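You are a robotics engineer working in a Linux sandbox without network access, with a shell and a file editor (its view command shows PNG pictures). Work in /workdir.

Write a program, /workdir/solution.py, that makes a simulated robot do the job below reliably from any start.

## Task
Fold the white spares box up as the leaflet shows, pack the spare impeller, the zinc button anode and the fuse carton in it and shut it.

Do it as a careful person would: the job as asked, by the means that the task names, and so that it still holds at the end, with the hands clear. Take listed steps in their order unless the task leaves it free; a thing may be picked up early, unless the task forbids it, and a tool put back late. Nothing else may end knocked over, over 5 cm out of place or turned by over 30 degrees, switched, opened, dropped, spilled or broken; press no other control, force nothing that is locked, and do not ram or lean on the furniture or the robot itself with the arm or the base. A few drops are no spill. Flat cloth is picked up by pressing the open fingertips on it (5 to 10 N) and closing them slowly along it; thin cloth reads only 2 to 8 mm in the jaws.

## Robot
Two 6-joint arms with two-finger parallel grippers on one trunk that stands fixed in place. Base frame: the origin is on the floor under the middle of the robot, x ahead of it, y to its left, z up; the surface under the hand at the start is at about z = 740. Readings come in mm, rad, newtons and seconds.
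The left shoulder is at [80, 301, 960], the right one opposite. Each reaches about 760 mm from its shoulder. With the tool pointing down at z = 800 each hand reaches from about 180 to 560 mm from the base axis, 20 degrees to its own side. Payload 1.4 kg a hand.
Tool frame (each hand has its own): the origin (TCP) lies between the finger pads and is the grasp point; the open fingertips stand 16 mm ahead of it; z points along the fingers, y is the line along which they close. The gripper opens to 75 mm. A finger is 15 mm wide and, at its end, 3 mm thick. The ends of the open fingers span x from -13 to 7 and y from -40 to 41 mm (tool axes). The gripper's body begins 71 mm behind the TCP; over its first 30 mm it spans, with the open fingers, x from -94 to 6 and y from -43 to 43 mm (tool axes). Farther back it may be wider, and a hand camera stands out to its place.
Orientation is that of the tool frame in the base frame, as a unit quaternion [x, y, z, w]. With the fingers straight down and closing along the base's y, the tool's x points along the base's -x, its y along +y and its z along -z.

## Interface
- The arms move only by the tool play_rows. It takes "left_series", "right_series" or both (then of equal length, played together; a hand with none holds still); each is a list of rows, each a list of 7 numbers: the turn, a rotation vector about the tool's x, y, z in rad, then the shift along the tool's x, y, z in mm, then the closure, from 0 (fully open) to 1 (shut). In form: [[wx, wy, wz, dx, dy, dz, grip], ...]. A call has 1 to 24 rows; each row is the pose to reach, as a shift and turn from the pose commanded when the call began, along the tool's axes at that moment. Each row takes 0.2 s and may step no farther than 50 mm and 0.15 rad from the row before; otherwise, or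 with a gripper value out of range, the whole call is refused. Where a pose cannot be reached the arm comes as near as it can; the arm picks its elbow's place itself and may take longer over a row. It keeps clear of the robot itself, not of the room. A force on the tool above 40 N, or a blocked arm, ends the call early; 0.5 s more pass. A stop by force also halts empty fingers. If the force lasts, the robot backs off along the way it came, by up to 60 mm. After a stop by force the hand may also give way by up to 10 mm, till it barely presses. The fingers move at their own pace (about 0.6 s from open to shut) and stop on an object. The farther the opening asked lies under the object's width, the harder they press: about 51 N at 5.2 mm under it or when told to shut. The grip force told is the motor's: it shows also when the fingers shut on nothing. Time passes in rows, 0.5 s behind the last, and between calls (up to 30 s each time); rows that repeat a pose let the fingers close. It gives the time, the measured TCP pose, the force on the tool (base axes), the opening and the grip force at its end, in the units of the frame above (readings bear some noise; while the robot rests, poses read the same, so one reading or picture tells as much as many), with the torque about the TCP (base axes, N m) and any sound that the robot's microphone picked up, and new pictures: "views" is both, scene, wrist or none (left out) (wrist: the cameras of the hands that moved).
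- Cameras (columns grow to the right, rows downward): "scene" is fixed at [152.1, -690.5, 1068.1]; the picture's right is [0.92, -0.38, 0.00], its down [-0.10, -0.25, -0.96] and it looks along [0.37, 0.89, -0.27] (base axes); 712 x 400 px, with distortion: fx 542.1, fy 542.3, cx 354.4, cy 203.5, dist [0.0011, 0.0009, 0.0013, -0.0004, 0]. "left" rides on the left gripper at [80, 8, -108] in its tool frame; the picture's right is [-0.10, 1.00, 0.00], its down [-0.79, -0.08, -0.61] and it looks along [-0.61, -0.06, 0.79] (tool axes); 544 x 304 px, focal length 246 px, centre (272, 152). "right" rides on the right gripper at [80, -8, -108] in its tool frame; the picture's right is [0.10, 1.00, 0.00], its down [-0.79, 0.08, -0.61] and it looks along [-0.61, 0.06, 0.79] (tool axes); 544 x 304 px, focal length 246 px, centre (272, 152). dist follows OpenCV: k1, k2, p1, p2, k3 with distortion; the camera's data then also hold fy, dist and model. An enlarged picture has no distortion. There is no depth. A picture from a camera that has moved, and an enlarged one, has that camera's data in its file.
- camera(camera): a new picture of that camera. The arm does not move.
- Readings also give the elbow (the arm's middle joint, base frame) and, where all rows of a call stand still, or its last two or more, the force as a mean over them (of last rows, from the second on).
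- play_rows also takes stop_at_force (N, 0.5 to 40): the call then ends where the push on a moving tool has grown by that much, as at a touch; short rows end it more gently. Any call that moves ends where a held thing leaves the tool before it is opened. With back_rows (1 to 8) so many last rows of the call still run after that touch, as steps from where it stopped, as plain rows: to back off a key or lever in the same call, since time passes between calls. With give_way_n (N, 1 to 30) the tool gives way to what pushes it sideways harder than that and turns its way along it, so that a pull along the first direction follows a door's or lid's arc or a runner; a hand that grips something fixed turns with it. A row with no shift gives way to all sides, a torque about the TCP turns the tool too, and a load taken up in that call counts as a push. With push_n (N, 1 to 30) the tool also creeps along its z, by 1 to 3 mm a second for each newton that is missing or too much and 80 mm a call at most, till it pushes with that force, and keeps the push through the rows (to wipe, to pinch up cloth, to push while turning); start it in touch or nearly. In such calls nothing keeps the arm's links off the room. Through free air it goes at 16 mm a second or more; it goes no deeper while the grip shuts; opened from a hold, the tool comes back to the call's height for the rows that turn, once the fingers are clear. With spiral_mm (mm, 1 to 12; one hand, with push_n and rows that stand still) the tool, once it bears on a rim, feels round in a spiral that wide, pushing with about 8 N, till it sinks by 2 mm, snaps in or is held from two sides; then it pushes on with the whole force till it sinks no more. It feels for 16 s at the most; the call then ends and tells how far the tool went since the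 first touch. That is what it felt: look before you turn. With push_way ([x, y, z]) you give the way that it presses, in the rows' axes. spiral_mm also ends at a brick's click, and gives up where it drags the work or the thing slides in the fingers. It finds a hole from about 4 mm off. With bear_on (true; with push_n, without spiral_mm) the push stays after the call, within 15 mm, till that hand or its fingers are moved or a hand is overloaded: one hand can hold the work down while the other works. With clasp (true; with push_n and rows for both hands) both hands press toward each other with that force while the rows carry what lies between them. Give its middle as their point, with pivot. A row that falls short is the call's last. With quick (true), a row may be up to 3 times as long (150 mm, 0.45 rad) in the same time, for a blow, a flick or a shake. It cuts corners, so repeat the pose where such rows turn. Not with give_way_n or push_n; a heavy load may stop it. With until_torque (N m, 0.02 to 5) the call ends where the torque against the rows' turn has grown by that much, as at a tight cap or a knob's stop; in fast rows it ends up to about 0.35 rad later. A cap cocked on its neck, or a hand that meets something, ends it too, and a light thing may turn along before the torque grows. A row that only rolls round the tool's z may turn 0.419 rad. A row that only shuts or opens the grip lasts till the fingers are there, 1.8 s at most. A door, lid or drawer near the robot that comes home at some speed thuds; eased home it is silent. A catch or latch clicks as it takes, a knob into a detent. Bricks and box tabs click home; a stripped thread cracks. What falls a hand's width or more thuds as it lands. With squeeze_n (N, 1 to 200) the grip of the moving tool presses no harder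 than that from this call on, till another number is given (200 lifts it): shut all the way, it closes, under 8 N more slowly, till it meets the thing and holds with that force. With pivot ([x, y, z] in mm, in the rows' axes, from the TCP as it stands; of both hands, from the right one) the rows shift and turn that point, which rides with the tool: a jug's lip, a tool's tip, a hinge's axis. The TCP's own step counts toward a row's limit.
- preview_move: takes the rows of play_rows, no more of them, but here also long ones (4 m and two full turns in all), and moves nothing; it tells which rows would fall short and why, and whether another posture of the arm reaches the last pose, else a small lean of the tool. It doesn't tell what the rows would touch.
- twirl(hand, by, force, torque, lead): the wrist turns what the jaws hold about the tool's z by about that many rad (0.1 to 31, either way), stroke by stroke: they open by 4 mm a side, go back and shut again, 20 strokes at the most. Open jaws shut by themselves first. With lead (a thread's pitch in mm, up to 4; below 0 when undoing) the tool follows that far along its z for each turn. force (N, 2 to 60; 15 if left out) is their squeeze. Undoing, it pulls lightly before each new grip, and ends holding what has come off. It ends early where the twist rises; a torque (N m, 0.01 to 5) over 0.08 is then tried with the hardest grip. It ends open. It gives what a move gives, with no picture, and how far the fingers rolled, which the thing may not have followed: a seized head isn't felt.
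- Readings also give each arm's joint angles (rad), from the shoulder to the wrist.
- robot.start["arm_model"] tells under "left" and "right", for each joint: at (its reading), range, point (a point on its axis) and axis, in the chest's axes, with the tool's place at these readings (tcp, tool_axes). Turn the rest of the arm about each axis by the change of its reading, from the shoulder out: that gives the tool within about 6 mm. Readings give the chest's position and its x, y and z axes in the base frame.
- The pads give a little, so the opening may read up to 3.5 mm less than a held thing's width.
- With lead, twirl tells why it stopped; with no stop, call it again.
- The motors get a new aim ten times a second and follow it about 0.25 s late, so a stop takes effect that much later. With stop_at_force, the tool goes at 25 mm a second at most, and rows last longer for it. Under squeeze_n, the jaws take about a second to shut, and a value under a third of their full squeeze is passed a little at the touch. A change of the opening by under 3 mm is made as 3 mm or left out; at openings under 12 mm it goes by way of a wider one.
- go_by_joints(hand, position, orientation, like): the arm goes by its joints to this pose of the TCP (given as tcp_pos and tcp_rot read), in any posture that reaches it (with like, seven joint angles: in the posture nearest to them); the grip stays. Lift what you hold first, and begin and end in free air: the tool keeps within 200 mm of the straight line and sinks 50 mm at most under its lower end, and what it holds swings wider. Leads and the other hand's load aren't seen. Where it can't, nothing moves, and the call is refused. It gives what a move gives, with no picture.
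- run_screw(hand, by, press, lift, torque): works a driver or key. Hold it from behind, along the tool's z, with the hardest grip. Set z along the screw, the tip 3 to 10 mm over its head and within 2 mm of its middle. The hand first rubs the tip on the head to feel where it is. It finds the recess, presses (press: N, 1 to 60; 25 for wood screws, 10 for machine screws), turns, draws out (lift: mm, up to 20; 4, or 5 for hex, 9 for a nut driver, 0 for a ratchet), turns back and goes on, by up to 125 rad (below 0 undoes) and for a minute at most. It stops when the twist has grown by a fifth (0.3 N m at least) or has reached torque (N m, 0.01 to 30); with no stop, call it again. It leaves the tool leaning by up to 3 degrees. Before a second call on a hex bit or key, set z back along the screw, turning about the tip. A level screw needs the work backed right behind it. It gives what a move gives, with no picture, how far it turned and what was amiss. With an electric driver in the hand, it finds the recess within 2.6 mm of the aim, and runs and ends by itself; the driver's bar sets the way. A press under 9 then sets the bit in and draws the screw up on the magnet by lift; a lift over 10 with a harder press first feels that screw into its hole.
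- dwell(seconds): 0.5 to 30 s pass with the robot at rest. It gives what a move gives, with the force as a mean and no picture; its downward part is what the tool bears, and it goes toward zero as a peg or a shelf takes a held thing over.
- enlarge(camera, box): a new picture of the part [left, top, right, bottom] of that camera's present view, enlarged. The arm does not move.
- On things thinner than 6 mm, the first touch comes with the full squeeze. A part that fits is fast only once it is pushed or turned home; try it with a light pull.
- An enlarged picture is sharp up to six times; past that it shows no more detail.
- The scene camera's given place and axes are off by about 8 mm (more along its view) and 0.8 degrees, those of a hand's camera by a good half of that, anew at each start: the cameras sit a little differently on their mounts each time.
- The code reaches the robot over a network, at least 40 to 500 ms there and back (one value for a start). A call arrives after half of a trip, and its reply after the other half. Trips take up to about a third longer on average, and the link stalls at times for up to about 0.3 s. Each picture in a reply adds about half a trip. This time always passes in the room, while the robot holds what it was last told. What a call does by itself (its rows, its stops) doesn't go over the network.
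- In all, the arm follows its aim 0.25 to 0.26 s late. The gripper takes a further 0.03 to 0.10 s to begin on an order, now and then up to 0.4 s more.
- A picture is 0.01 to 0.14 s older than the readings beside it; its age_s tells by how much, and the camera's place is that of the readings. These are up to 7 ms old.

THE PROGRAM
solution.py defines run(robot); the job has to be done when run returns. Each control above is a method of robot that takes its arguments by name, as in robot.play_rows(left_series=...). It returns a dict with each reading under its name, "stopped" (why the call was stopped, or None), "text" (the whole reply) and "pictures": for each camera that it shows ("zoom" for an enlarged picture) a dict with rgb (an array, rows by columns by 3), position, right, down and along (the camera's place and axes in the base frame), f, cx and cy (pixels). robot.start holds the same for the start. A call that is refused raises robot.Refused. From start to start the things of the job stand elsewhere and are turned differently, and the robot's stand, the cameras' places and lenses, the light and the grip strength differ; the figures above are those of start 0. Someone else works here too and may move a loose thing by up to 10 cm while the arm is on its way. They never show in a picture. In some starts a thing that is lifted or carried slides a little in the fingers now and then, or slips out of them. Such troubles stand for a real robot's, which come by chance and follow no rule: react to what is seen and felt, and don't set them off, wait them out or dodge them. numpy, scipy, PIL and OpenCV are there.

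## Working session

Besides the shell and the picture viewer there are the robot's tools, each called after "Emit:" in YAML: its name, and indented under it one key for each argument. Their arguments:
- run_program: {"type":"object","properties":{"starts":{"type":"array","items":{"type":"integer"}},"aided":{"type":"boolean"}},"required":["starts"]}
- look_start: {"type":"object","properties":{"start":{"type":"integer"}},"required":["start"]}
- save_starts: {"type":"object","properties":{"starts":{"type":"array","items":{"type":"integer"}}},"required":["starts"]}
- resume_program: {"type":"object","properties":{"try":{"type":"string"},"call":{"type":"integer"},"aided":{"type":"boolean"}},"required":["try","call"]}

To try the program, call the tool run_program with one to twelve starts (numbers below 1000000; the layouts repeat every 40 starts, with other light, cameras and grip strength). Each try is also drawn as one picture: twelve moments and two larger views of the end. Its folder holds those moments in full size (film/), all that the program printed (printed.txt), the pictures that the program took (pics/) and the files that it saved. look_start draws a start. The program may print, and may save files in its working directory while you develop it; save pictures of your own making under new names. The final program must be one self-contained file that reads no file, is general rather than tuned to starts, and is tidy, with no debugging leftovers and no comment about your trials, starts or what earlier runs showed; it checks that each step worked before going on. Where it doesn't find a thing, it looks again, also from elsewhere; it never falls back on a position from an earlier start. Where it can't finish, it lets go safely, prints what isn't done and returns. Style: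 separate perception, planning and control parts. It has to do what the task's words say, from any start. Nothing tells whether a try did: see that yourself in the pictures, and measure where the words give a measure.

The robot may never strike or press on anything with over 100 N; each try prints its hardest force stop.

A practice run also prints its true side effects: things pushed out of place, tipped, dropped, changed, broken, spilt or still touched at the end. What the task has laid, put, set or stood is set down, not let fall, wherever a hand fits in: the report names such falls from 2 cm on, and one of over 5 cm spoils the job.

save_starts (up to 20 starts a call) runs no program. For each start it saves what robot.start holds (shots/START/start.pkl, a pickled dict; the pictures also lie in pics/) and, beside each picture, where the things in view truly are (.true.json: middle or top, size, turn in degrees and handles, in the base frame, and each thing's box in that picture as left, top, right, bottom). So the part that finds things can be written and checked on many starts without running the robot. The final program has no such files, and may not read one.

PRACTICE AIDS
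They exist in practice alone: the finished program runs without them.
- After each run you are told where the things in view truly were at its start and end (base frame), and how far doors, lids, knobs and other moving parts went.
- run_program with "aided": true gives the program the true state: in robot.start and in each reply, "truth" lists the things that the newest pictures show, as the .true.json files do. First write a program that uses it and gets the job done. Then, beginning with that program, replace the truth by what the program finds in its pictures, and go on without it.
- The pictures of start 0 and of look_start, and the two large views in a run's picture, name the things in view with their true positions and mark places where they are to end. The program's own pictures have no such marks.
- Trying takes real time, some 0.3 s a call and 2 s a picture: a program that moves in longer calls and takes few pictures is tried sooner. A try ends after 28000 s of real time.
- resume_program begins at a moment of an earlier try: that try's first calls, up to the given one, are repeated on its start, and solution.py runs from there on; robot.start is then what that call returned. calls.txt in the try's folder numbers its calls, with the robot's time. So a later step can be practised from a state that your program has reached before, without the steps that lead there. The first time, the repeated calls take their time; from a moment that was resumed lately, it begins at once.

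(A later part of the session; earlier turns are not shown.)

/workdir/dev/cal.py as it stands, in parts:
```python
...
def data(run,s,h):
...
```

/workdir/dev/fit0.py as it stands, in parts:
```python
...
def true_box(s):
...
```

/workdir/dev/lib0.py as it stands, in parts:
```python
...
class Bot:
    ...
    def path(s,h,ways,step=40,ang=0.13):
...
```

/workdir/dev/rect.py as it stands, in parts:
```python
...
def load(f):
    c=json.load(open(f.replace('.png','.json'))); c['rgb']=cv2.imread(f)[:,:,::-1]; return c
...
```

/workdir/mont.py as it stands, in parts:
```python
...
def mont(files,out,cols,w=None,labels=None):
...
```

View /workdir/pics/m1.png

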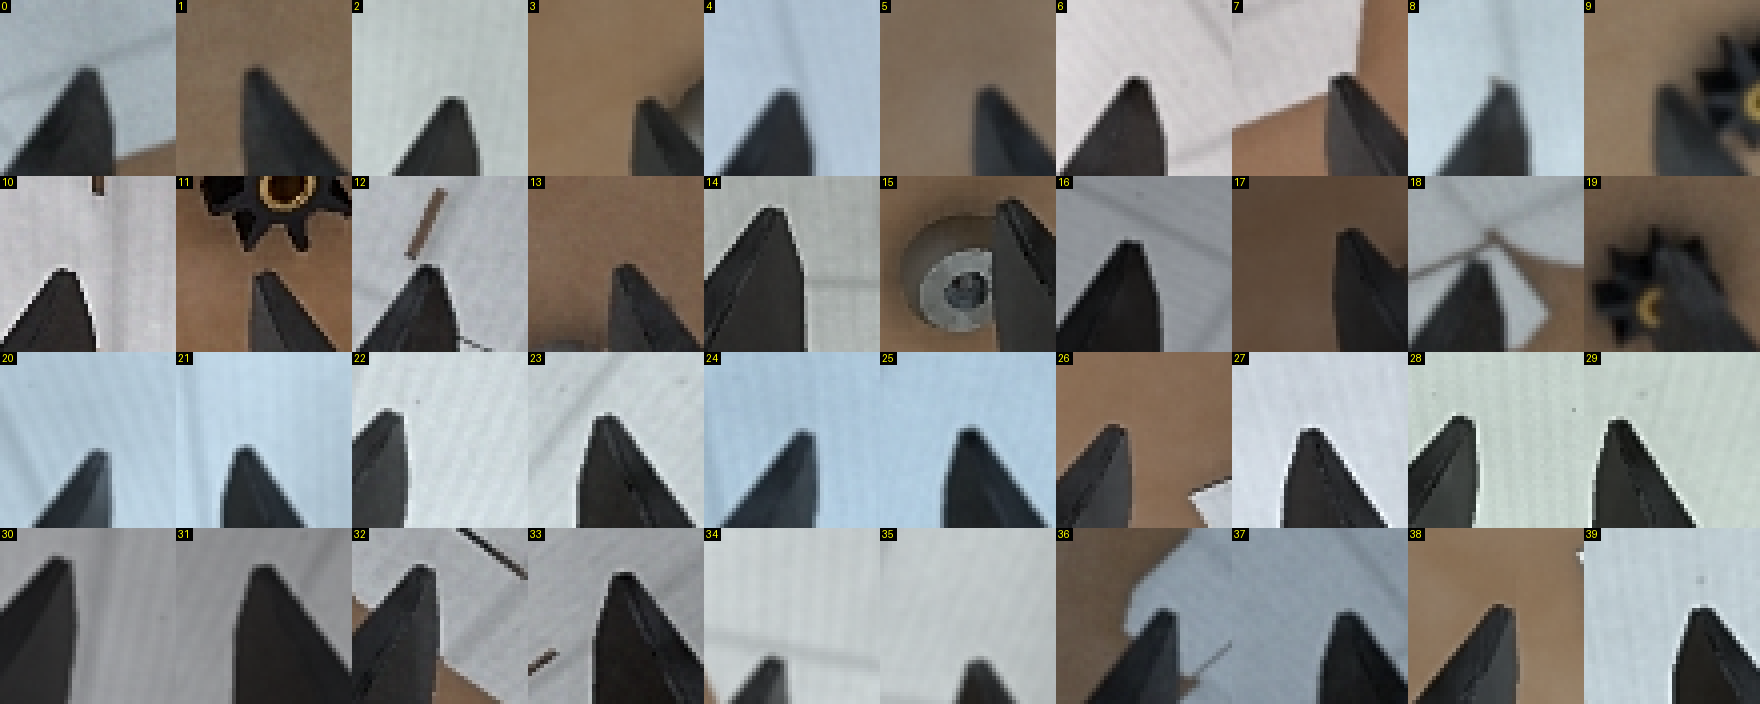

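```bash
mkdir -p /workdir/src; cd /workdir; cat > src/a_geometry.py <<'E'
"""Fold the white spares box, pack the three spares in it and shut it."""
import cv2
import numpy as np
from scipy.optimize import least_squares
from scipy.spatial.transform import Rotation

# =============================================================================
# Geometry (mm and degrees; a pose is a 4 x 4 matrix)
# =============================================================================

HANDS = ("left", "right")
SIDE = {"left": 1, "right": -1}
TABLE = 740.0
X, Y, Z = np.eye(3)


class Trouble(Exception):
    """A step did not work and cannot be put right."""


def unit(v):
    v = np.asarray(v, float)
    return v / np.linalg.norm(v)


def cosd(a):
    return np.cos(np.radians(a))


def sind(a):
    return np.sin(np.radians(a))


def wrap(a):
    return (a + 180.0) % 360.0 - 180.0


def spin(rotvec):
    return cv2.Rodrigues(np.asarray(rotvec, float))[0]


def spin_of(rot):
    return Rotation.from_matrix(rot).as_rotvec()


def turn(axis, angle):
    return spin(unit(axis) * np.radians(angle))


def pose(rot=None, at=(0, 0, 0)):
    T = np.eye(4)
    T[:3, :3] = np.eye(3) if rot is None else rot
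    T[:3, 3] = at
    return T


def inverse(T):
    return pose(T[:3, :3].T, -T[:3, :3].T @ T[:3, 3])


def carry(T, points):
    return np.asarray(points, float) @ T[:3, :3].T + T[:3, 3]


def shifted(T, by):
    return pose(T[:3, :3], T[:3, 3] + by)


def about(point, rot):
    """The motion that turns by rot about the point."""
    point = np.asarray(point, float)
    return pose(rot, point - rot @ point)


def nudge(x):
    """The small motion given by a shift and a rotation vector."""
    return pose(spin(x[3:6]), x[:3])


def on_table(x, y, yaw):
    return pose(turn(Z, yaw), (x, y, TABLE))


def yaw_of(T):
    return float(np.degrees(np.arctan2(T[1, 0], T[0, 0])))


def blend(A, B, s):
    rot = A[:3, :3] @ spin(s * spin_of(A[:3, :3].T @ B[:3, :3]))
    return pose(rot, A[:3, 3] + s * (B[:3, 3] - A[:3, 3]))


def gap(A, B):
    """Distance and angle between two poses."""
    angle = np.linalg.norm(spin_of(A[:3, :3].T @ B[:3, :3]))
    return float(np.linalg.norm(A[:3, 3] - B[:3, 3])), float(np.degrees(angle))


def axes(z, x):
    """The rotation with this z axis whose x axis is nearest to x."""
    z = unit(z)
    x = unit(np.asarray(x, float) - z * np.dot(x, z))
    return np.column_stack([x, np.cross(z, x), z])


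DOWN = axes(-Z, -X)

E
cat > src/b_arm.py <<'E'
# =============================================================================
# Model of an arm
# =============================================================================

# Joints as used here: azimuth, shoulder, elbow, wrist pitch, wrist yaw, roll.
JOINT_LOW = np.array([-2.58, -1.535, 0.035, -1.535, -1.535, -2.059])
JOINT_HIGH = np.array([2.58, 2.059, 3.054, 1.535, 1.535, 2.059])
UPPER_ARM, FOREARM, FOREARM_BEND = 264.0, 252.24, 0.2402
WRIST, HAND_LENGTH, HAND_OFFSET = 74.0, 166.3, 44.0
OPENING = 75.0
TIP = np.array([0.0, 0.0, 16.0])


def arm_base(hand):
    return np.array([60.0, 300.0 * SIDE[hand], 960.0])


def joints_read(hand, reply):
    q, s = reply[hand + "_joint angles"], SIDE[hand]
    return np.array([-s * q[0], q[1], q[3], q[4], s * (q[5] - np.pi / 2), -s * q[6]])


def arm_chain(hand, q):
    """Shoulder, elbow, wrist pitch and wrist yaw points, and the tool's pose."""
    out = np.array([np.cos(q[0]), np.sin(q[0]), 0.0])
    left = np.array([-out[1], out[0], 0.0])
    fore, pitch = q[1] + q[2] - FOREARM_BEND, q[1] + q[2] + q[3] - np.pi / 2
    shoulder = arm_base(hand) + 20.0 * out
    elbow = shoulder + UPPER_ARM * (np.sin(q[1]) * out + np.cos(q[1]) * Z)
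    wrist = elbow + FOREARM * (np.sin(fore) * out + np.cos(fore) * Z)
    ahead = np.cos(pitch) * out - np.sin(pitch) * Z
    under = -np.sin(pitch) * out - np.cos(pitch) * Z
    z = np.cos(q[4]) * ahead + np.sin(q[4]) * left
    beside = np.sin(q[4]) * ahead - np.cos(q[4]) * left
    x = np.cos(q[5]) * under - np.sin(q[5]) * beside
    y = -np.sin(q[5]) * under - np.cos(q[5]) * beside
    knuckle = wrist + WRIST * ahead
    tool = pose(np.column_stack([x, y, z]), knuckle + HAND_LENGTH * z + HAND_OFFSET * x)
    return np.array([shoulder, elbow, wrist, knuckle]), tool


def forward(hand, q):
    return arm_chain(hand, q)[1]


def solve_arm(hand, T):
    """Joint angles for a tool pose, and the room left to the nearest limit (rad)."""
    x, z = T[:3, 0], T[:3, 2]
    w = T[:3, 3] - HAND_LENGTH * z - HAND_OFFSET * x - arm_base(hand)
    azimuth = np.arctan2(w[1], w[0])
    out = np.array([np.cos(azimuth), np.sin(azimuth), 0.0])
    left = np.array([-out[1], out[0], 0.0])
    yaw = np.arcsin(np.clip(z @ left, -1, 1))
    pitch = np.arctan2(-z[2], z @ out)
    r, h = np.hypot(w[0], w[1]) - 20.0 - WRIST * np.cos(pitch), w[2] + WRIST * np.sin(pitch)
    span = np.hypot(r, h)
    bend = np.arccos(np.clip((span**2 - UPPER_ARM**2 - FOREARM**2) / (2 * UPPER_ARM * FOREARM), -1, 1))
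    shoulder = np.arctan2(r, h) - np.arctan2(FOREARM * np.sin(bend), UPPER_ARM + FOREARM * np.cos(bend))
    elbow = bend + FOREARM_BEND
    under = -np.sin(pitch) * out - np.cos(pitch) * Z
    beside = np.sin(yaw) * (np.cos(pitch) * out - np.sin(pitch) * Z) - np.cos(yaw) * left
    q = np.array([azimuth, shoulder, elbow, pitch - shoulder - elbow + np.pi / 2, yaw, np.arctan2(-x @ beside, x @ under)])
    room = min((q - JOINT_LOW).min(), (JOINT_HIGH - q).min(), (UPPER_ARM + FOREARM - span) / 100.0)
    return q, float(room)


class ArmModel:
    """Where the tool and its camera truly are, given what the motors read."""

    # Joint zeros, base shift and turn, camera shift and turn, sag of three joints.
    SPREAD = np.r_[np.radians([0.3, 0.6, 0.6, 3, 3, 3]), [12.0] * 3, np.radians([0.6] * 3),
                   [4.0] * 3, np.radians([0.4] * 3), np.radians([0.6] * 3)]

    def __init__(self, hand, start):
        self.hand = hand
        self.x = np.zeros(len(self.SPREAD))
        self.mount = inverse(forward(hand, joints_read(hand, start))) @ Picture(start["pictures"][hand]).pose

    def offsets(self, q, x):
        fore = np.sin(q[1] + q[2] - FOREARM_BEND)
        hand = np.sin(q[1] + q[2] + q[3]) * np.cos(q[4])
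        return x[:6] + np.r_[0, x[18:21] * [np.sin(q[1]) + 0.7 * fore + 0.3 * hand - 1.3, fore + 0.4 * hand - 1, hand], 0, 0]

    def base(self, x):
        foot = arm_base(self.hand)
        return shifted(about(foot, spin(x[9:12])), x[6:9])

    def tool(self, q, x=None):
        x = self.x if x is None else x
        return self.base(x) @ forward(self.hand, q + self.offsets(q, x))

    def camera_mount(self, x=None):
        x = self.x if x is None else x
        return pose(spin(x[15:18]) @ self.mount[:3, :3], self.mount[:3, 3] + x[12:15])

    def joints_for(self, T):
        """The motor readings at which the tool truly has this pose, and their room."""
        q, room = solve_arm(self.hand, inverse(self.base(self.x)) @ T)
        span_room = room if room < min((q - JOINT_LOW).min(), (JOINT_HIGH - q).min()) else np.inf
        q = q - self.offsets(q, self.x)
        return q, float(min((q - JOINT_LOW).min(), (JOINT_HIGH - q).min(), span_room))

    def calibrate(self, sightings, fingertips=None):
        """Fit the model to (joints, camera pose, information) and to the fingertips' pixels."""
        roots = []
        for _, _, information in sightings:
            noise = np.linalg.inv(information) + np.diag(np.r_[[0.7] * 3, np.radians([0.2] * 3)] ** 2)
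            roots.append(np.linalg.cholesky(np.linalg.inv(noise)).T)

        def misfit(u):
            x = u * self.SPREAD
            mount, out = self.camera_mount(x), [u]
            for (q, seen, _), root in zip(sightings, roots):
                D = inverse(seen) @ self.tool(q, x) @ mount
                out.append(root @ np.r_[D[:3, 3], cv2.Rodrigues(D[:3, :3])[0].ravel()])
            if fingertips is not None:
                lens, pixels = fingertips
                out.append((lens.project(SEEN_TIPS, mount)[0] - pixels).ravel() / 0.4)
            return np.concatenate(out)

        fit = least_squares(misfit, self.x / self.SPREAD, loss="soft_l1", f_scale=2.5, max_nfev=12)
        self.x = fit.x * self.SPREAD
        return float(np.sqrt(np.mean(fit.fun[len(self.x):] ** 2)))


E
cat > src/c_box.py <<'E'
# =============================================================================
# Model of the box
# =============================================================================

# The box frame has its origin on the table under the middle of the floor; y points to the lid.
CARD = 3.0
HALF_X, HALF_Y, WALL = 96.5, 76.5, 53.0
EAR_HINGE, EAR = 73.2, 59.5
WING_HINGE, WING = 92.1, 44.6
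LID, FLAP, WALL_TOP, INNER = 143.1, 44.0, 6.7, 51.7


def symmetric(half):
    return half + [(-x, y) for x, y in half[::-1]]


def mirrored(outline, sx, sy=1):
    outline = [(sx * x, sy * y) for x, y in outline]
    return outline if sx * sy > 0 else outline[::-1]


def make_panels():
    """name: (parent, point of the crease, its axis, outline anticlockwise), all in the flat blank."""
    panels = {
        "floor": (None, None, None, symmetric([(96.5, -76.5), (96.5, 76.5)])),
        "front": ("floor", (0, -76.5), -X, symmetric([(97.8, -129.5), (97.8, -84), (96.5, -76.5)])),
        "top": ("front", (0, -129.5), -X, symmetric([(93.2, -136.2), (93.5, -129.5)])),
        "inner": ("top", (0, -136.2), -X, symmetric([(36, -188), (37.5, -191), (68.5, -191), (70, -188),
                                                    (90.5, -188), (93.2, -136.2)])),
        "back": ("floor", (0, 76.5), X, symmetric([(96.5, 76.5), (96.5, 129.6)])),
        "lid": ("back", (0, 129.6), X, symmetric([(92.3, 129.6), (92.3, 272.7)])),
        "flap": ("lid", (0, 272.7), X, symmetric([(87.2, 272.7), (75.2, 316.7)])),
    }
    side = [(96.5, -73.2), (149.3, -73.2), (149.3, 73.2), (96.5, 73.2)]
    ear = [(100, 73.2), (147.5, 73.2), (147.5, 113.2), (137.5, 133), (100, 133)]
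    wing = [(92.1, 136), (99, 137.3), (110, 144), (119, 153), (128, 167), (136.7, 185), (136.7, 248), (92.1, 265.6)]
    for s, sign in ((1, "+"), (-1, "-")):
        panels["side" + sign] = ("floor", (s * HALF_X, 0), -s * Y, mirrored(side, s))
        panels["front ear" + sign] = ("side" + sign, (0, -EAR_HINGE), -X, mirrored(ear, s, -1))
        panels["back ear" + sign] = ("side" + sign, (0, EAR_HINGE), X, mirrored(ear, s))
        panels["wing" + sign] = ("lid", (s * WING_HINGE, 0), -s * Y, mirrored(wing, s))
    return panels


PANELS = make_panels()


def panel_poses(place, angles):
    """For each panel, the motion that takes it from the flat blank to where it is."""
    poses = {"floor": place}
    for name, (parent, point, axis, _) in PANELS.items():
        if parent:
            poses[name] = poses[parent] @ about((*point, CARD / 2), turn(axis, angles.get(name, 0.0)))
    return poses


def inside(outline, points, margin=0.0):
    """Which of the points lie in the outline, grown by the margin (its convex hull)."""
    hull = cv2.convexHull(np.array(outline, np.float32))[:, 0].astype(float)
    along = np.roll(hull, -1, 0) - hull
    normal = np.column_stack([along[:, 1], -along[:, 0]]) / np.linalg.norm(along, axis=1)[:, None]
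    return (points[..., :2] @ normal.T - (hull * normal).sum(1)).max(-1) < margin


def edge_samples(outline, step):
    """Points along an outline, and the outward normals there."""
    points, normals = [], []
    for a, b in zip(np.array(outline, float), np.roll(np.array(outline, float), -1, 0)):
        length = np.linalg.norm(b - a)
        if length > 10:
            d = (b - a) / length
            for t in np.linspace(3, length - 3, max(2, int((length - 6) / step) + 1)):
                points.append([*(a + t * d), 0])
                normals.append([d[1], -d[0], 0])
    return np.array(points), np.array(normals)


def on_blank(points, margin=0.0):
    return np.any([inside(panel[3], points, margin) for panel in PANELS.values()], 0)


def make_blank_rim():
    points, normals = map(np.vstack, zip(*(edge_samples(panel[3], 4.0) for panel in PANELS.values())))
    free = ~on_blank(points + 4.5 * normals) & ~on_blank(points + 8 * normals)
    return points[free] + CARD * Z, normals[free]


BLANK_RIM = make_blank_rim()

E
cat > src/d_see.py <<'E'
# =============================================================================
# Perception
# =============================================================================

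SEEN_TIPS = np.array([[6.0, -39.2, 15.0], [6.0, 39.2, 15.0]])


class Picture:
    """A picture and the pose of its camera (x right, y down, z along the view)."""

    def __init__(self, data):
        self.rgb = np.ascontiguousarray(data["rgb"][..., :3])
        rot = Rotation.from_matrix(np.column_stack([data["right"], data["down"], data["along"]]))
        self.pose = pose(rot.as_matrix(), data["position"])
        self.focal = np.array([data["f"], data.get("fy", data["f"])], float)
        self.centre = np.array([data["cx"], data["cy"]], float)
        self.dist = np.array(data.get("dist", np.zeros(5)), float)
        self.size = np.array(self.rgb.shape[1::-1])
        self.joints = None

    def project(self, points, camera=None):
        """Pixels and depths of points."""
        camera = self.pose if camera is None else camera
        d = (np.asarray(points, float) - camera[:3, 3]) @ camera[:3, :3]
        u = d[..., :2] / np.maximum(d[..., 2:], 1.0)
        if self.dist.any():
            k1, k2, p1, p2 = self.dist[:4]
            x, y = u[..., 0], u[..., 1]
            r = np.minimum(x * x + y * y, 2.0)
            k = 1 + k1 * r + k2 * r * r
            u = np.stack([x * k + 2 * p1 * x * y + p2 * (r + 2 * x * x),
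                          y * k + p1 * (r + 2 * y * y) + 2 * p2 * x * y], -1)
        return u * self.focal + self.centre, d[..., 2]

    def shows(self, points, border=3):
        u, depth = self.project(points)
        return (depth > 20) & (u > border).all(-1) & (u < self.size - 1 - border).all(-1)

    def on_level(self, pixels, z):
        """The points at height z that these pixels show."""
        u = (np.asarray(pixels, float) - self.centre) / self.focal
        rays = np.concatenate([u, np.ones_like(u[..., :1])], -1) @ self.pose[:3, :3].T
        return self.pose[:3, 3] + rays * (z - self.pose[2, 3]) / rays[..., 2:]


def sample(image, pixels):
    pixels = np.asarray(pixels, np.float32)
    flat = pixels.reshape(-1, pixels.shape[-2], 2)
    out = cv2.remap(image, flat[..., 0], flat[..., 1], cv2.INTER_LINEAR, borderMode=cv2.BORDER_REPLICATE)
    return out.reshape(pixels.shape[:-1] + image.shape[2:])


def brownness(rgb):
    g = cv2.GaussianBlur(rgb, (0, 0), 1).astype(np.float32)
    return (g[..., 0] - g[..., 2]) / (g.sum(-1) + 30)


def whiteness(rgb):
    g = rgb.astype(np.float32)
    return 1.5 * g[..., 2] - 0.5 * g[..., 0]


def image_normals(picture, points, tangents, outward, camera=None):
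    u = picture.project(points, camera)[0]
    t = picture.project(points + tangents, camera)[0] - u
    n = np.column_stack([t[:, 1], -t[:, 0]]) / (np.linalg.norm(t, axis=1)[:, None] + 1e-9)
    return u, n * np.sign(((picture.project(points + outward, camera)[0] - u) * n).sum(1))[:, None]


def peak(profiles, steps):
    """Place and height of each profile's highest point."""
    k = profiles[:, 1:-1].argmax(1) + 1
    a, b, c = (profiles[np.arange(len(k)), k + i] for i in (-1, 0, 1))
    return steps[k] + (steps[1] - steps[0]) * np.clip(0.5 * (a - c) / np.minimum(a - 2 * b + c, -1e-3), -1, 1), b


def locate_camera(picture, place, reach=25):
    """Fit the camera's pose to the rim of the flat blank: (pose, information, points that fit) or None."""
    points, normals = carry(place, BLANK_RIM[0]), BLANK_RIM[1] @ place[:3, :3].T
    white, brown = whiteness(picture.rgb), brownness(picture.rgb)
    prior = np.diag(0.3 / np.array([25.0] * 3 + [0.1] * 3) ** 2)
    camera = picture.pose
    for radius in [r for r in (40, 25, 14, 8, 4, 3, 2) if r <= reach]:
        u, n = image_normals(picture, points, np.cross(normals, Z), normals, camera)
        steps = np.arange(-radius - 2, radius + 2.01, 0.5)
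        levels = sample(white, u[:, None] + steps[:, None] * n[:, None])
        offset, drop = peak(levels[:, :-4] - levels[:, 4:], steps[2:-2])
        edge = u + offset[:, None] * n
        good = ((drop > 25) & (sample(brown, edge + 5 * n) > 0.06) & (picture.project(points, camera)[1] > 30)
                & (edge > 3).all(1) & (edge < picture.size - 4).all(1))
        if good.sum() < 30:
            return None
        for _ in range(4):
            def misfit(x):
                return ((picture.project(points[good], camera @ nudge(x))[0] - edge[good]) * n[good]).sum(1)
            r = misfit(np.zeros(6))
            J = np.column_stack([(misfit(1e-4 * e) - r) / 1e-4 for e in np.eye(6)])
            weight = 1 / (1 + (r / max(0.4, radius / 6)) ** 2)
            D = inverse(picture.pose) @ camera
            H = J.T @ (J * weight[:, None]) + prior
            camera = camera @ nudge(-np.linalg.solve(H, J.T @ (weight * r) + prior @ np.r_[D[:3, 3], spin_of(D[:3, :3])]))
    fitting = int((np.abs(r) < 1).sum())
    return (camera, H, fitting) if fitting >= max(60, 0.8 * len(r)) else None


def blank_guesses(picture, count=4):
    """Likely places of the flat blank, best first, from the picture's colours on the table."""
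    cell, low = 6.0, np.array([-150.0, -900.0])
    grid = np.stack(np.meshgrid(np.arange(220), np.arange(300), indexing="ij"), -1) * cell + low
    points = np.concatenate([grid, np.full(grid.shape[:2] + (1,), TABLE + CARD)], -1)
    u = picture.project(points)[0]
    brown, level = sample(brownness(picture.rgb), u), sample(picture.rgb.min(-1), u)
    seen = picture.shows(points)
    bench = seen & (brown > 0.08)
    white = seen & (brown < 0.05) & (level > (1.25 * np.median(level[bench]) if bench.any() else 90))
    offsets = np.stack(np.meshgrid(*[np.arange(-58, 59)] * 2, indexing="ij"), -1) * cell
    body = on_blank(offsets).astype(np.float32)
    ring = on_blank(offsets, 22).astype(np.float32) - body
    on_body = white - 3.0 * bench.astype(np.float32)
    on_ring = 2.5 * bench - 2.5 * white.astype(np.float32)
    found = []
    for yaw in range(0, 360, 5):
        M = cv2.getRotationMatrix2D((58, 58), yaw, 1)
        score = sum(cv2.filter2D(image.astype(np.float32), -1, cv2.warpAffine(kernel, M, (117, 117)),
                                 borderType=cv2.BORDER_CONSTANT) for image, kernel in ((on_body, body), (on_ring, ring)))
        i = np.unravel_index(score.argmax(), score.shape)
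        found.append((float(score[i]), *grid[i], yaw))
    guesses = []
    for _, x, y, yaw in sorted(found, reverse=True):
        if all(abs(wrap(yaw - yaw_of(g))) > 12 for g in guesses):
            guesses.append(on_table(x, y, yaw))
    return guesses[:count]


def find_blank(picture, guesses=None):
    """The blank's place and the camera's corrected pose, or None."""
    best = None
    for guess in blank_guesses(picture) if guesses is None else guesses:
        fit = locate_camera(picture, guess, 14)
        if fit and (best is None or fit[2] > best[1][2]):
            best = guess, fit
    if best is None:
        return None
    guess, (camera, _, _) = best

    def moved(x):
        return shifted(about(guess[:3, 3], spin([0, 0, x[2]])), [x[0], x[1], 0])

    def misfit(x):
        D = inverse(picture.pose) @ moved(x) @ camera
        return np.r_[D[:3, 3] / 8.0, spin_of(D[:3, :3]) / 0.009]

    M = moved(least_squares(misfit, np.zeros(3)).x)
    return (M @ guess, M @ camera) if gap(M @ camera, picture.pose)[1] < 10 else None


def find_fingertips(pictures, mount):
    """The pixels of the two open fingertips, which stay dark while the background changes."""
    brightest = np.max([p.rgb.max(-1) for p in pictures], 0).astype(np.float32)
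    tips = []
    for u in pictures[0].project(SEEN_TIPS, mount)[0]:
        corner = u.astype(int) - (26, 24)
        patch = cv2.resize(brightest[corner[1]:corner[1] + 52, corner[0]:corner[0] + 52], None, fx=4, fy=4,
                           interpolation=cv2.INTER_CUBIC)
        dark = patch < 0.5 * (np.percentile(patch, 3) + np.percentile(patch, 80))
        labels = cv2.connectedComponents(dark.astype(np.uint8))[1]
        if not labels[-1].any():
            return None
        rows, columns = np.nonzero(labels == np.bincount(labels[-1])[1:].argmax() + 1)
        if rows.min() == 0:
            return None
        end = rows < rows.min() + 10
        tips.append(corner + (np.array([columns[end].mean(), rows[end].mean()]) + 0.5) / 4 - 0.5)
    return pictures[0], np.array(tips)


E
cat > dev/t.py <<'E'
import glob,pickle,sys,time
for f in sorted(glob.glob('src/[a-d]_*.py')): exec(open(f).read())
sys.path.insert(0,'dev'); from fit0 import true_box
np.set_printoptions(precision=2,suppress=True,linewidth=200)
d=pickle.load(open('shots/0/start.pkl','rb'))
for h in HANDS:
    q=joints_read(h,d);T=forward(h,q);print(T[:3,3]-d[h+'_tcp_pos'],spin_of(T[:3,:3].T@Rotation.from_quat(d[h+'_tcp_rot']).as_matrix()),solve_arm(h,T)[0]-q)
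    q=q+np.random.uniform(-.3,.3,6);print(solve_arm(h,forward(h,q))[0]-q)
for s in range(40):
    d=pickle.load(open(f'shots/{s}/start.pkl','rb'));o,yaw=true_box(s);line=f'{s}';t=time.time()
    for c in('scene','left','right'):
        r=find_blank(Picture(d['pictures'][c]))
        line+=' | '+('none' if r is None else f"{r[0][0,3]-o[0]:.0f} {r[0][1,3]-o[1]:.0f} {wrap(yaw_of(r[0])-yaw):.1f}")
    print(line,end=' ;; ' if s%2==0 else '\n')
print(time.time()-t)
E
python3 dev/t.py
```

```text
[ 0.06 -0.21  0.23] [ 0. -0. -0.] [-0.  0. -0.  0. -0. -0.]
[ 0. -0. -0.  0. -0.  0.]
[ 0.1   0.19 -0.12] [-0. -0.  0.] [ 0.  0. -0.  0. -0.  0.]
[ 0. -0.  0. -0.  0.  0.]
0 | 8 7 -0.0 | 8 -2 0.7 | -2 3 1.4 ;; 1 | 11 10 0.6 | -5 5 -0.1 | -5 -9 -1.1
2 | 5 1 -0.0 | -19 -5 -2.4 | 4 -0 1.7 ;; 3 | -6 -7 -0.3 | -20 -10 -6.3 | -3 -7 -0.5
4 | -20 3 -0.9 | -12 -5 -3.7 | -20 10 4.8 ;; 5 | -6 -13 -0.2 | -10 -7 -1.3 | -29 9 2.4
6 | -9 10 -0.3 | -0 2 2.9 | -1 -4 0.4 ;; 7 | -8 13 -0.3 | -18 -1 -1.6 | -7 4 2.1
8 | -7 -6 -0.7 | -2 9 0.9 | 7 -4 -1.6 ;; 9 | 5 5 0.1 | -4 -0 0.3 | -4 2 0.6
10 | -13 7 -0.3 | -13 2 0.7 | -0 6 1.9 ;; 11 | 9 -11 -0.7 | none | 5 -13 -1.3
12 | -7 19 0.5 | 1 -4 -0.5 | -6 6 -0.0 ;; 13 | -8 -8 -0.5 | -8 -18 -1.0 | 9 -11 -3.0
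14 | -5 12 -0.2 | none | -11 3 -0.0 ;; 15 | -8 -2 1.7 | -13 3 -1.9 | -11 0 1.3
16 | 23 43 -0.7 | -19 -2 -3.3 | 3 -2 -2.9 ;; 17 | 0 4 -0.7 | -16 -9 -3.3 | -6 -3 1.6
18 | -13 8 0.4 | -8 -4 0.4 | -5 -3 -2.5 ;; 19 | 1 9 0.3 | -1 2 -0.4 | -12 7 0.7
20 | 12 1 0.9 | -13 0 -1.4 | 3 3 0.7 ;; 21 | -0 1 -0.6 | 4 -4 -1.1 | -4 7 2.0
22 | -1 -6 -0.0 | 17 21 3.2 | -5 2 0.3 ;; 23 | -2 -3 0.1 | 11 -2 0.6 | -19 8 1.7
24 | -1 -10 0.2 | 5 -6 -1.6 | -5 2 0.5 ;; 25 | 6 0 0.1 | -8 -2 -2.1 | -3 -1 2.1
26 | -11 1 0.1 | -2 5 0.8 | -8 9 0.9 ;; 27 | -5 -10 -0.4 | -16 -4 -3.5 | -2 -1 0.1
28 | 5 -4 -0.5 | -4 0 0.2 | 4 1 -1.0 ;; 29 | 18 2 1.3 | -5 -1 -0.1 | -4 -8 -0.4
30 | -10 2 0.6 | 1 -5 -1.8 | 9 -6 -4.9 ;; 31 | -10 11 -0.2 | 4 -2 2.4 | 6 -6 -1.2
32 | -9 -7 0.4 | 0 10 -2.4 | -11 11 2.5 ;; 33 | 2 3 -0.6 | -4 -13 -2.3 | -19 13 5.4
34 | 11 -0 0.2 | 6 10 1.7 | 16 -4 0.7 ;; 35 | 0 -14 -0.7 | -14 -2 -4.5 | 3 -4 -3.2
36 | -2 -3 -0.0 | -13 -9 -1.9 | -8 1 -0.1 ;; 37 | 3 -6 -0.6 | 3 -0 -0.4 | -8 7 2.4
38 | 8 15 0.4 | -18 -26 -3.2 | -4 -2 -2.2 ;; 39 | -13 5 0.5 | 4 -1 1.0 | -3 10 2.7
1.851822853088379
```

```bash
cd /workdir; cat > dev/t.py <<'E'
import glob,pickle,sys,time
for f in sorted(glob.glob('src/[a-d]_*.py')): exec(open(f).read())
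sys.path.insert(0,'dev'); sys.path.insert(0,'.'); from fit0 import true_box; from mont import mont
ims=[]
x0,x1,y1,z0,z1=map(float,sys.argv[1:6])
for s in (3,29,15,2):
    d=pickle.load(open(f'shots/{s}/start.pkl','rb'));o,yaw=true_box(s);p=Picture(d['pictures']['scene'])
    p.pose=locate_camera(p,on_table(o[0],o[1],yaw))[0]
    im=cv2.resize((255*(p.rgb/255.)**.6).astype('u1'),None,fx=1.4,fy=1.4)
    C=np.array([[x,y,z] for x in(x0,x1) for y in(-y1,y1) for z in(z0,z1)])
    for i in range(8):
        for j in range(i):
            if (C[i]!=C[j]).sum()==1: cv2.line(im,*[tuple((p.project(C[k])[0]*1.4).astype(int)) for k in(i,j)],(255,0,0),1)
    for h in HANDS:
        P,T=arm_chain(h,joints_read(h,d))
        for q in P: u,z=p.project(q);cv2.circle(im,tuple((u*1.4).astype(int)),int(40*p.focal[0]/z*1.4),(0,255,0),1)
    ims.append(im)
mont(ims,'pics/m1.png',2)
E
python3 dev/t.py -60 130 400 853 893
```

```text
(no output)
```

View /workdir/pics/m1.png

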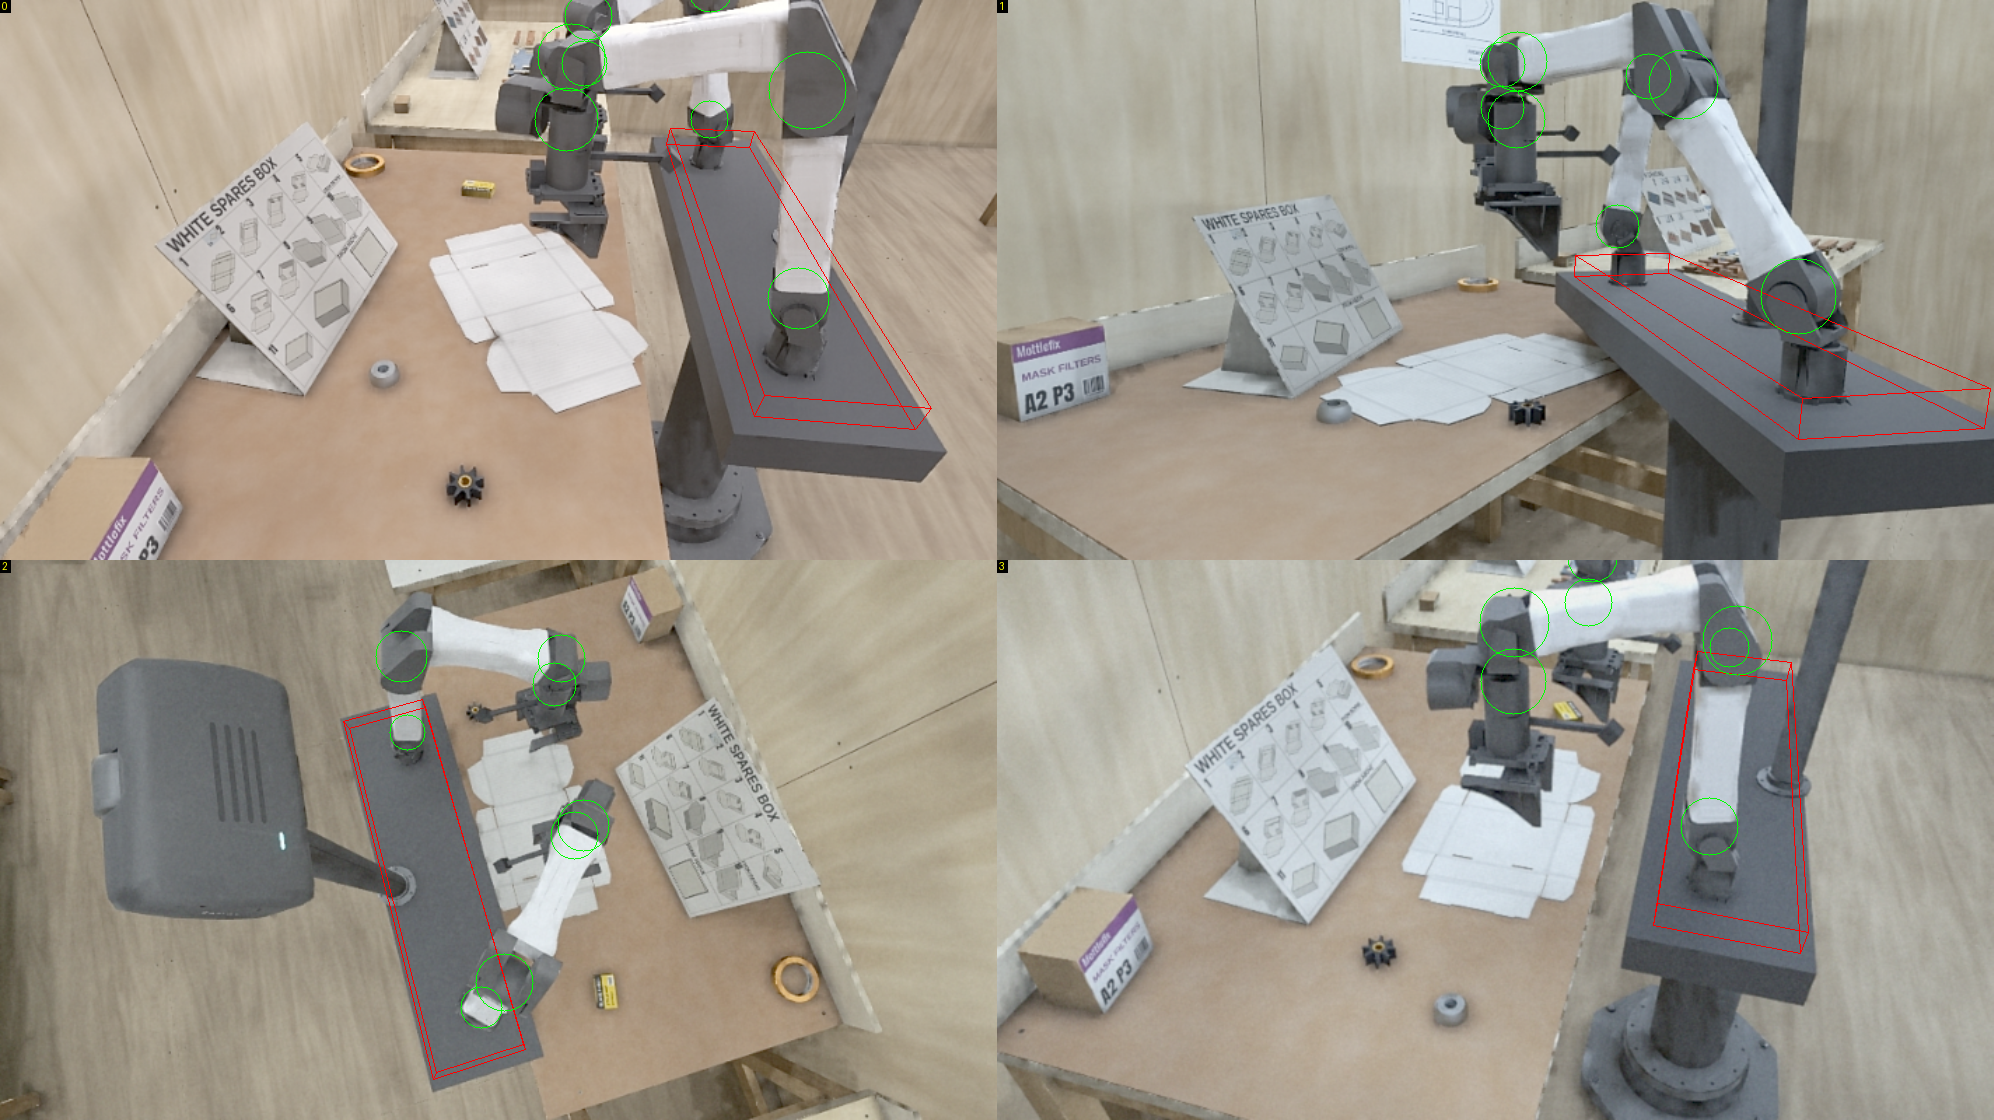

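```bash
cd /workdir; cat > dev/t2.py <<'E'
import glob,pickle,sys,time
for f in sorted(glob.glob('src/[a-d]_*.py')): exec(open(f).read())
sys.path.insert(0,'dev'); from fit0 import true_box
C={}
for s in (3,29,15,2):
    d=pickle.load(open(f'shots/{s}/start.pkl','rb'));o,yaw=true_box(s);p=Picture(d['pictures']['scene'])
    p.pose=locate_camera(p,on_table(o[0],o[1],yaw))[0];C[s]=p
for obs in({3:(735,432),29:(788,452),2:(625,377),15:(436,133)},{3:(722,465),29:(786,517),2:(624,407)}):
    r=least_squares(lambda x:np.concatenate([C[s].project(x)[0]-np.array(u)/1.4 for s,u in obs.items()]),[150,400,850]);print(r.x,r.fun.round(1))
E
python3 dev/t2.py
```

```text
[163.59501266 433.38689343 857.63826064] [-0.8  1.3 -0.9  0.2  2.3 -1.2 -0.6 -1.4]
[162.60538659 437.89214886 799.70803208] [ 0.8 -0.  -0.5 -0.1 -0.2  0.4]
```

```bash
cd /workdir
cat > src/f_control.py <<'E'
# =============================================================================
# Control
# =============================================================================

SHUT, OPEN = 1.0, 0.0


def closure(width):
    return float(np.clip(1 - width / OPENING, 0, 1))


class Arms:
    """Moves the hands to true poses, and keeps track of what the motors were told."""

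    def __init__(self, robot):
        self.robot, self.reply = robot, robot.start
        self.model = {h: ArmModel(h, robot.start) for h in HANDS}
        self.aim = {h: forward(h, self.joints(h)) for h in HANDS}
        self.grip = {h: closure(self.width(h)) for h in HANDS}
        self.trim = {h: np.zeros(3) for h in HANDS}
        self.scene_fix = np.eye(4)
        self.stopped = None

    def joints(self, hand):
        return joints_read(hand, self.reply)

    def width(self, hand):
        return self.reply[hand + "_grip_width"]

    def force(self, hand):
        return np.array(self.reply[hand + "_wrist_force"], float)

    def at(self, hand):
        """The true pose of the tool."""
        return self.model[hand].tool(self.joints(hand))

    def aimed_joints(self, hand):
        return solve_arm(hand, self.aim[hand])[0]

    def goal(self, hand):
        """The true pose that the tool is told to have."""
        return shifted(self.model[hand].tool(self.aimed_joints(hand)), -self.trim[hand])

    def motor_pose(self, hand, T):
        return forward(hand, self.model[hand].joints_for(shifted(T, self.trim[hand]))[0])

    def play(self, series, **options):
        """Play {hand: [(pose in the motors' terms, closure)]}; False if it ended short."""
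        length = max(map(len, series.values()))
        series = {h: rows + rows[-1:] * (length - len(rows)) for h, rows in series.items()}
        size = -(-length // -(-length // 24))
        for first in range(0, length, size):
            part = {h: rows[first:first + size] for h, rows in series.items()}
            arguments = {}
            for hand, rows in part.items():
                steps = [(inverse(self.aim[hand]) @ T, grip) for T, grip in rows]
                arguments[hand + "_series"] = [[*map(float, spin_of(D[:3, :3])), *map(float, D[:3, 3]), float(grip)]
                                               for D, grip in steps]
            self.reply = self.robot.play_rows(**arguments, **options)
            self.stopped = self.reply["stopped"]
            short = [h for h in part if f"{h} hand out of reach" in self.reply["text"]]
            for hand, rows in part.items():
                self.aim[hand], self.grip[hand] = rows[-1]
                if self.stopped or hand in short:
                    self.aim[hand] = forward(hand, self.joints(hand))
                    self.trim[hand] = np.zeros(3)
            if self.stopped or short:
                self.stopped = self.stopped or "out of reach"
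                return False
        return True

    def line(self, hand, ways, step):
        """Rows along straight lines through true poses; a number among them sets the closure."""
        here, grip, rows = self.goal(hand), self.grip[hand], []
        for way in ways:
            if np.isscalar(way):
                grip = way
                rows.append((self.motor_pose(hand, here), grip))
                continue
            distance, angle = gap(here, way)
            count = int(max(1, np.ceil(distance / step), np.ceil(angle / min(7.0, 2 + step / 2))))
            rows += [(self.motor_pose(hand, blend(here, way, k / count)), grip) for k in range(1, count + 1)]
            here = way
        return rows

    def move(self, ways, step=30.0, **options):
        return self.play({h: self.line(h, w, step) for h, w in ways.items()}, **options)

    def swing(self, routes, grips=None):
        """Go through lists of joint angles, straight in the joints."""
        series = {}
        for hand, route in routes.items():
            self.trim[hand] = np.zeros(3)
            grip = (grips or {}).get(hand, self.grip[hand])
            here, series[hand] = self.aimed_joints(hand), []
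            for q in route:
                count = 1
                while True:
                    poses = [forward(hand, here + (q - here) * k / count) for k in range(count + 1)]
                    if all(d < 42 and a < 7.5 for d, a in map(gap, poses, poses[1:])):
                        break
                    count += 1 + count // 5
                series[hand] += [(T, grip) for T in poses[1:]]
                here = q
        return self.play(series)

    def settle(self, *hands, within=1.0, tries=3):
        """Trim the command until the tools in free air truly are where they should be."""
        for _ in range(tries):
            goals = {h: self.goal(h) for h in hands}
            errors = {h: goals[h][:3, 3] - self.at(h)[:3, 3] for h in hands}
            off = [h for h in hands if np.linalg.norm(errors[h]) > within]
            if not off:
                return
            for hand in off:
                self.trim[hand] = np.clip(self.trim[hand] + 0.8 * errors[hand], -12, 12)
            self.play({h: [(self.motor_pose(h, goals[h]), self.grip[h])] * 2 for h in off})

    def picture(self, camera, box=None):
        """A new picture, with the camera's true pose."""
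        if box is None:
            picture = Picture(self.robot.camera(camera=camera)["pictures"][camera])
        else:
            picture = Picture(self.robot.enlarge(camera=camera, box=[int(b) for b in box])["pictures"]["zoom"])
        if camera == "scene":
            picture.pose = self.scene_fix @ picture.pose
        else:
            picture.joints = self.joints(camera)
            picture.pose = self.at(camera) @ self.model[camera].camera_mount()
        return picture


E
cat > dev/common.py <<'E'
import pickle, os, time
np.set_printoptions(precision=1, suppress=True, linewidth=200)
def truth(arms):
    return {t['name'].replace('white spares box','').strip():t for t in arms.reply.get('truth',[])}
def tr(arms,refresh=False):
    if refresh:
        r=arms.robot.camera(camera='scene'); arms.reply=dict(arms.reply,truth=r.get('truth',[]))
    T=truth(arms); b=T.get('',{})
    return f"box{b.get('centre')} {b.get('yaw')} t{b.get('tilt')} "+' '.join(f"{''.join(w[0] for w in k.split()) if k!='lid' else k}={t['now']:.0f}" for k,t in sorted(T.items()) if abs(t.get('now',0))>0.9)
def st(arms,h,B=None):
    T=arms.at(h); G=arms.goal(h); p=carry(T,TIP); e=p-carry(G,TIP); F=arms.force(h)
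    if B is not None: p=carry(inverse(B),p); e=e@B[:3,:3]; F=F@B[:3,:3]
    return f"{h[0]} tip{p} e{e} a{gap(T,G)[1]:.1f} F{F} w{arms.width(h):.1f}"+(f" STOP {arms.stopped[:80]}" if arms.stopped else '')+''.join(' '+l for l in arms.reply['text'].split('\n') if 'sound' in l or 'heard' in l or 'click' in l)
def zoom(arms,P,half):
    p=arms.scene0; u,z=p.project(P); k=half*p.focal[0]/z
    return arms.picture('scene',[max(0,u[0]-k*1.78),max(0,u[1]-k),min(711,u[0]+k*1.78),min(399,u[1]+k)])
def tip_pose(tip,R): return pose(R,np.asarray(tip,float)-R@TIP)
def dump(arms,name,**extra):
    d={k:v for k,v in arms.__dict__.items() if k not in('robot','reply','model','scene0')}
    d['model']={h:m.__dict__ for h,m in arms.model.items()}; d['scene0']=arms.scene0.__dict__; d['extra']=extra
    pickle.dump(d,open(name+'.pkl','wb')); print('DUMP',name,arms.robot._n)
def restore(robot,path):
    d=pickle.load(open(path,'rb')); a=Arms.__new__(Arms); ex=d.pop('extra'); a.__dict__.update(d); a.robot=robot; a.reply=robot.start
    a.model={}
    for h,m in d['model'].items(): a.model[h]=ArmModel.__new__(ArmModel); a.model[h].__dict__.update(m)
    a.scene0=Picture.__new__(Picture); a.scene0.__dict__.update(d['scene0'])
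    return a,ex
E
cat > dev/e1.py <<'E'
PARK={h:np.array([SIDE[h]*0.9,0.0,1.6,1.4,0,0]) for h in HANDS}
def cal_views(h,B,n,rng):
    out=[]
    while len(out)<n:
        p=carry(B,[rng.uniform(-70,70),rng.uniform(-150,250),rng.uniform(60,140)])
        az=np.degrees(np.arctan2(p[1]-300*SIDE[h],p[0]-60))
        R=turn(Z,az)@turn(Y,rng.uniform(-50,20))@turn(X,rng.uniform(-35,35))@turn(Z,rng.uniform(-100,100))@DOWN
        T=pose(R,p); cp=carry(T,[80,0,-108]); al=R@[-.61,0,.79]
        if al[2]>-.6 or cp[2]<880 or cp[0]<200: continue
        hit=carry(inverse(B),cp+al*(740-cp[2])/al[2])
        if abs(hit[0])>90 or not -110<hit[1]<240: continue
        pts=carry(T,[[-95,60,-47],[-95,-60,-47],[-44,0,-170],[0,0,16]])
        if pts[:,2].min()<790 or pts[:,0].max()>B[0,3]+150 or pts[:,0].min()<220: continue
        q,room=solve_arm(h,T)
        if room>.12: out.append(q)
    return out
def run(robot):
    a=Arms(robot); a.swing({h:[PARK[h]] for h in HANDS})
    p=a.picture('scene'); B,cam=find_blank(p); a.scene_fix=cam@inverse(p.pose); p.pose=cam; a.scene0=p
    print(B[:3,3],yaw_of(B),tr(a,True))
    rng=np.random.default_rng(0)
    for h in HANDS:
        S=[];pics=[]
        for q in cal_views(h,B,10,rng):
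            here=a.aimed_joints(h)
            up=[solve_arm(h,shifted(forward(h,k),30*Z))[0] for k in(here,q)]
            if not a.swing({h:[up[0],up[1],q,q]}): print(a.reply['text'])
            p=a.picture(h); pics.append(p); f=locate_camera(p,B,40 if len(S)<2 else 14)
            if f:
                print(h,f[2],np.array(gap(f[0],p.pose)))
                S.append((p.joints,f[0],f[1])); a.model[h].calibrate(S)
        tips=find_fingertips(pics,a.model[h].mount); print(a.model[h].calibrate(S,tips),a.model[h].x/ArmModel.SPREAD)
        a.swing({h:[solve_arm(h,shifted(a.aim[h],40*Z))[0],PARK[h]]})
    dump(a,'cal',B=B)
    for h in HANDS:
      for pt in([0,-40,3],[-60,40,3]):
        R=turn(Z,-30*SIDE[h])@turn(Y,-20)@DOWN
        T=tip_pose(carry(B,pt),R)
        a.swing({h:[a.model[h].joints_for(shifted(T,80*Z))[0]]},{h:SHUT}); a.move({h:[shifted(T,10*Z)]}); print(st(a,h,B)); a.settle(h); print(st(a,h,B))
        for dz in(4,0,-3,-6,-10,-14):
            a.move({h:[shifted(T,dz*Z)]*3}); print(dz,st(a,h,B))
        a.move({h:[shifted(T,80*Z)]})
      a.swing({h:[PARK[h]]})
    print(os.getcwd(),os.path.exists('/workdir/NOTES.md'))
E
cat > b.sh <<'E'
#!/bin/bash
cd /workdir; cat src/[a-f]_*.py dev/common.py "$@" > solution.py; python3 -m py_compile solution.py
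E
chmod +x b.sh; ./b.sh dev/e1.py
```

```text
(no output)
```

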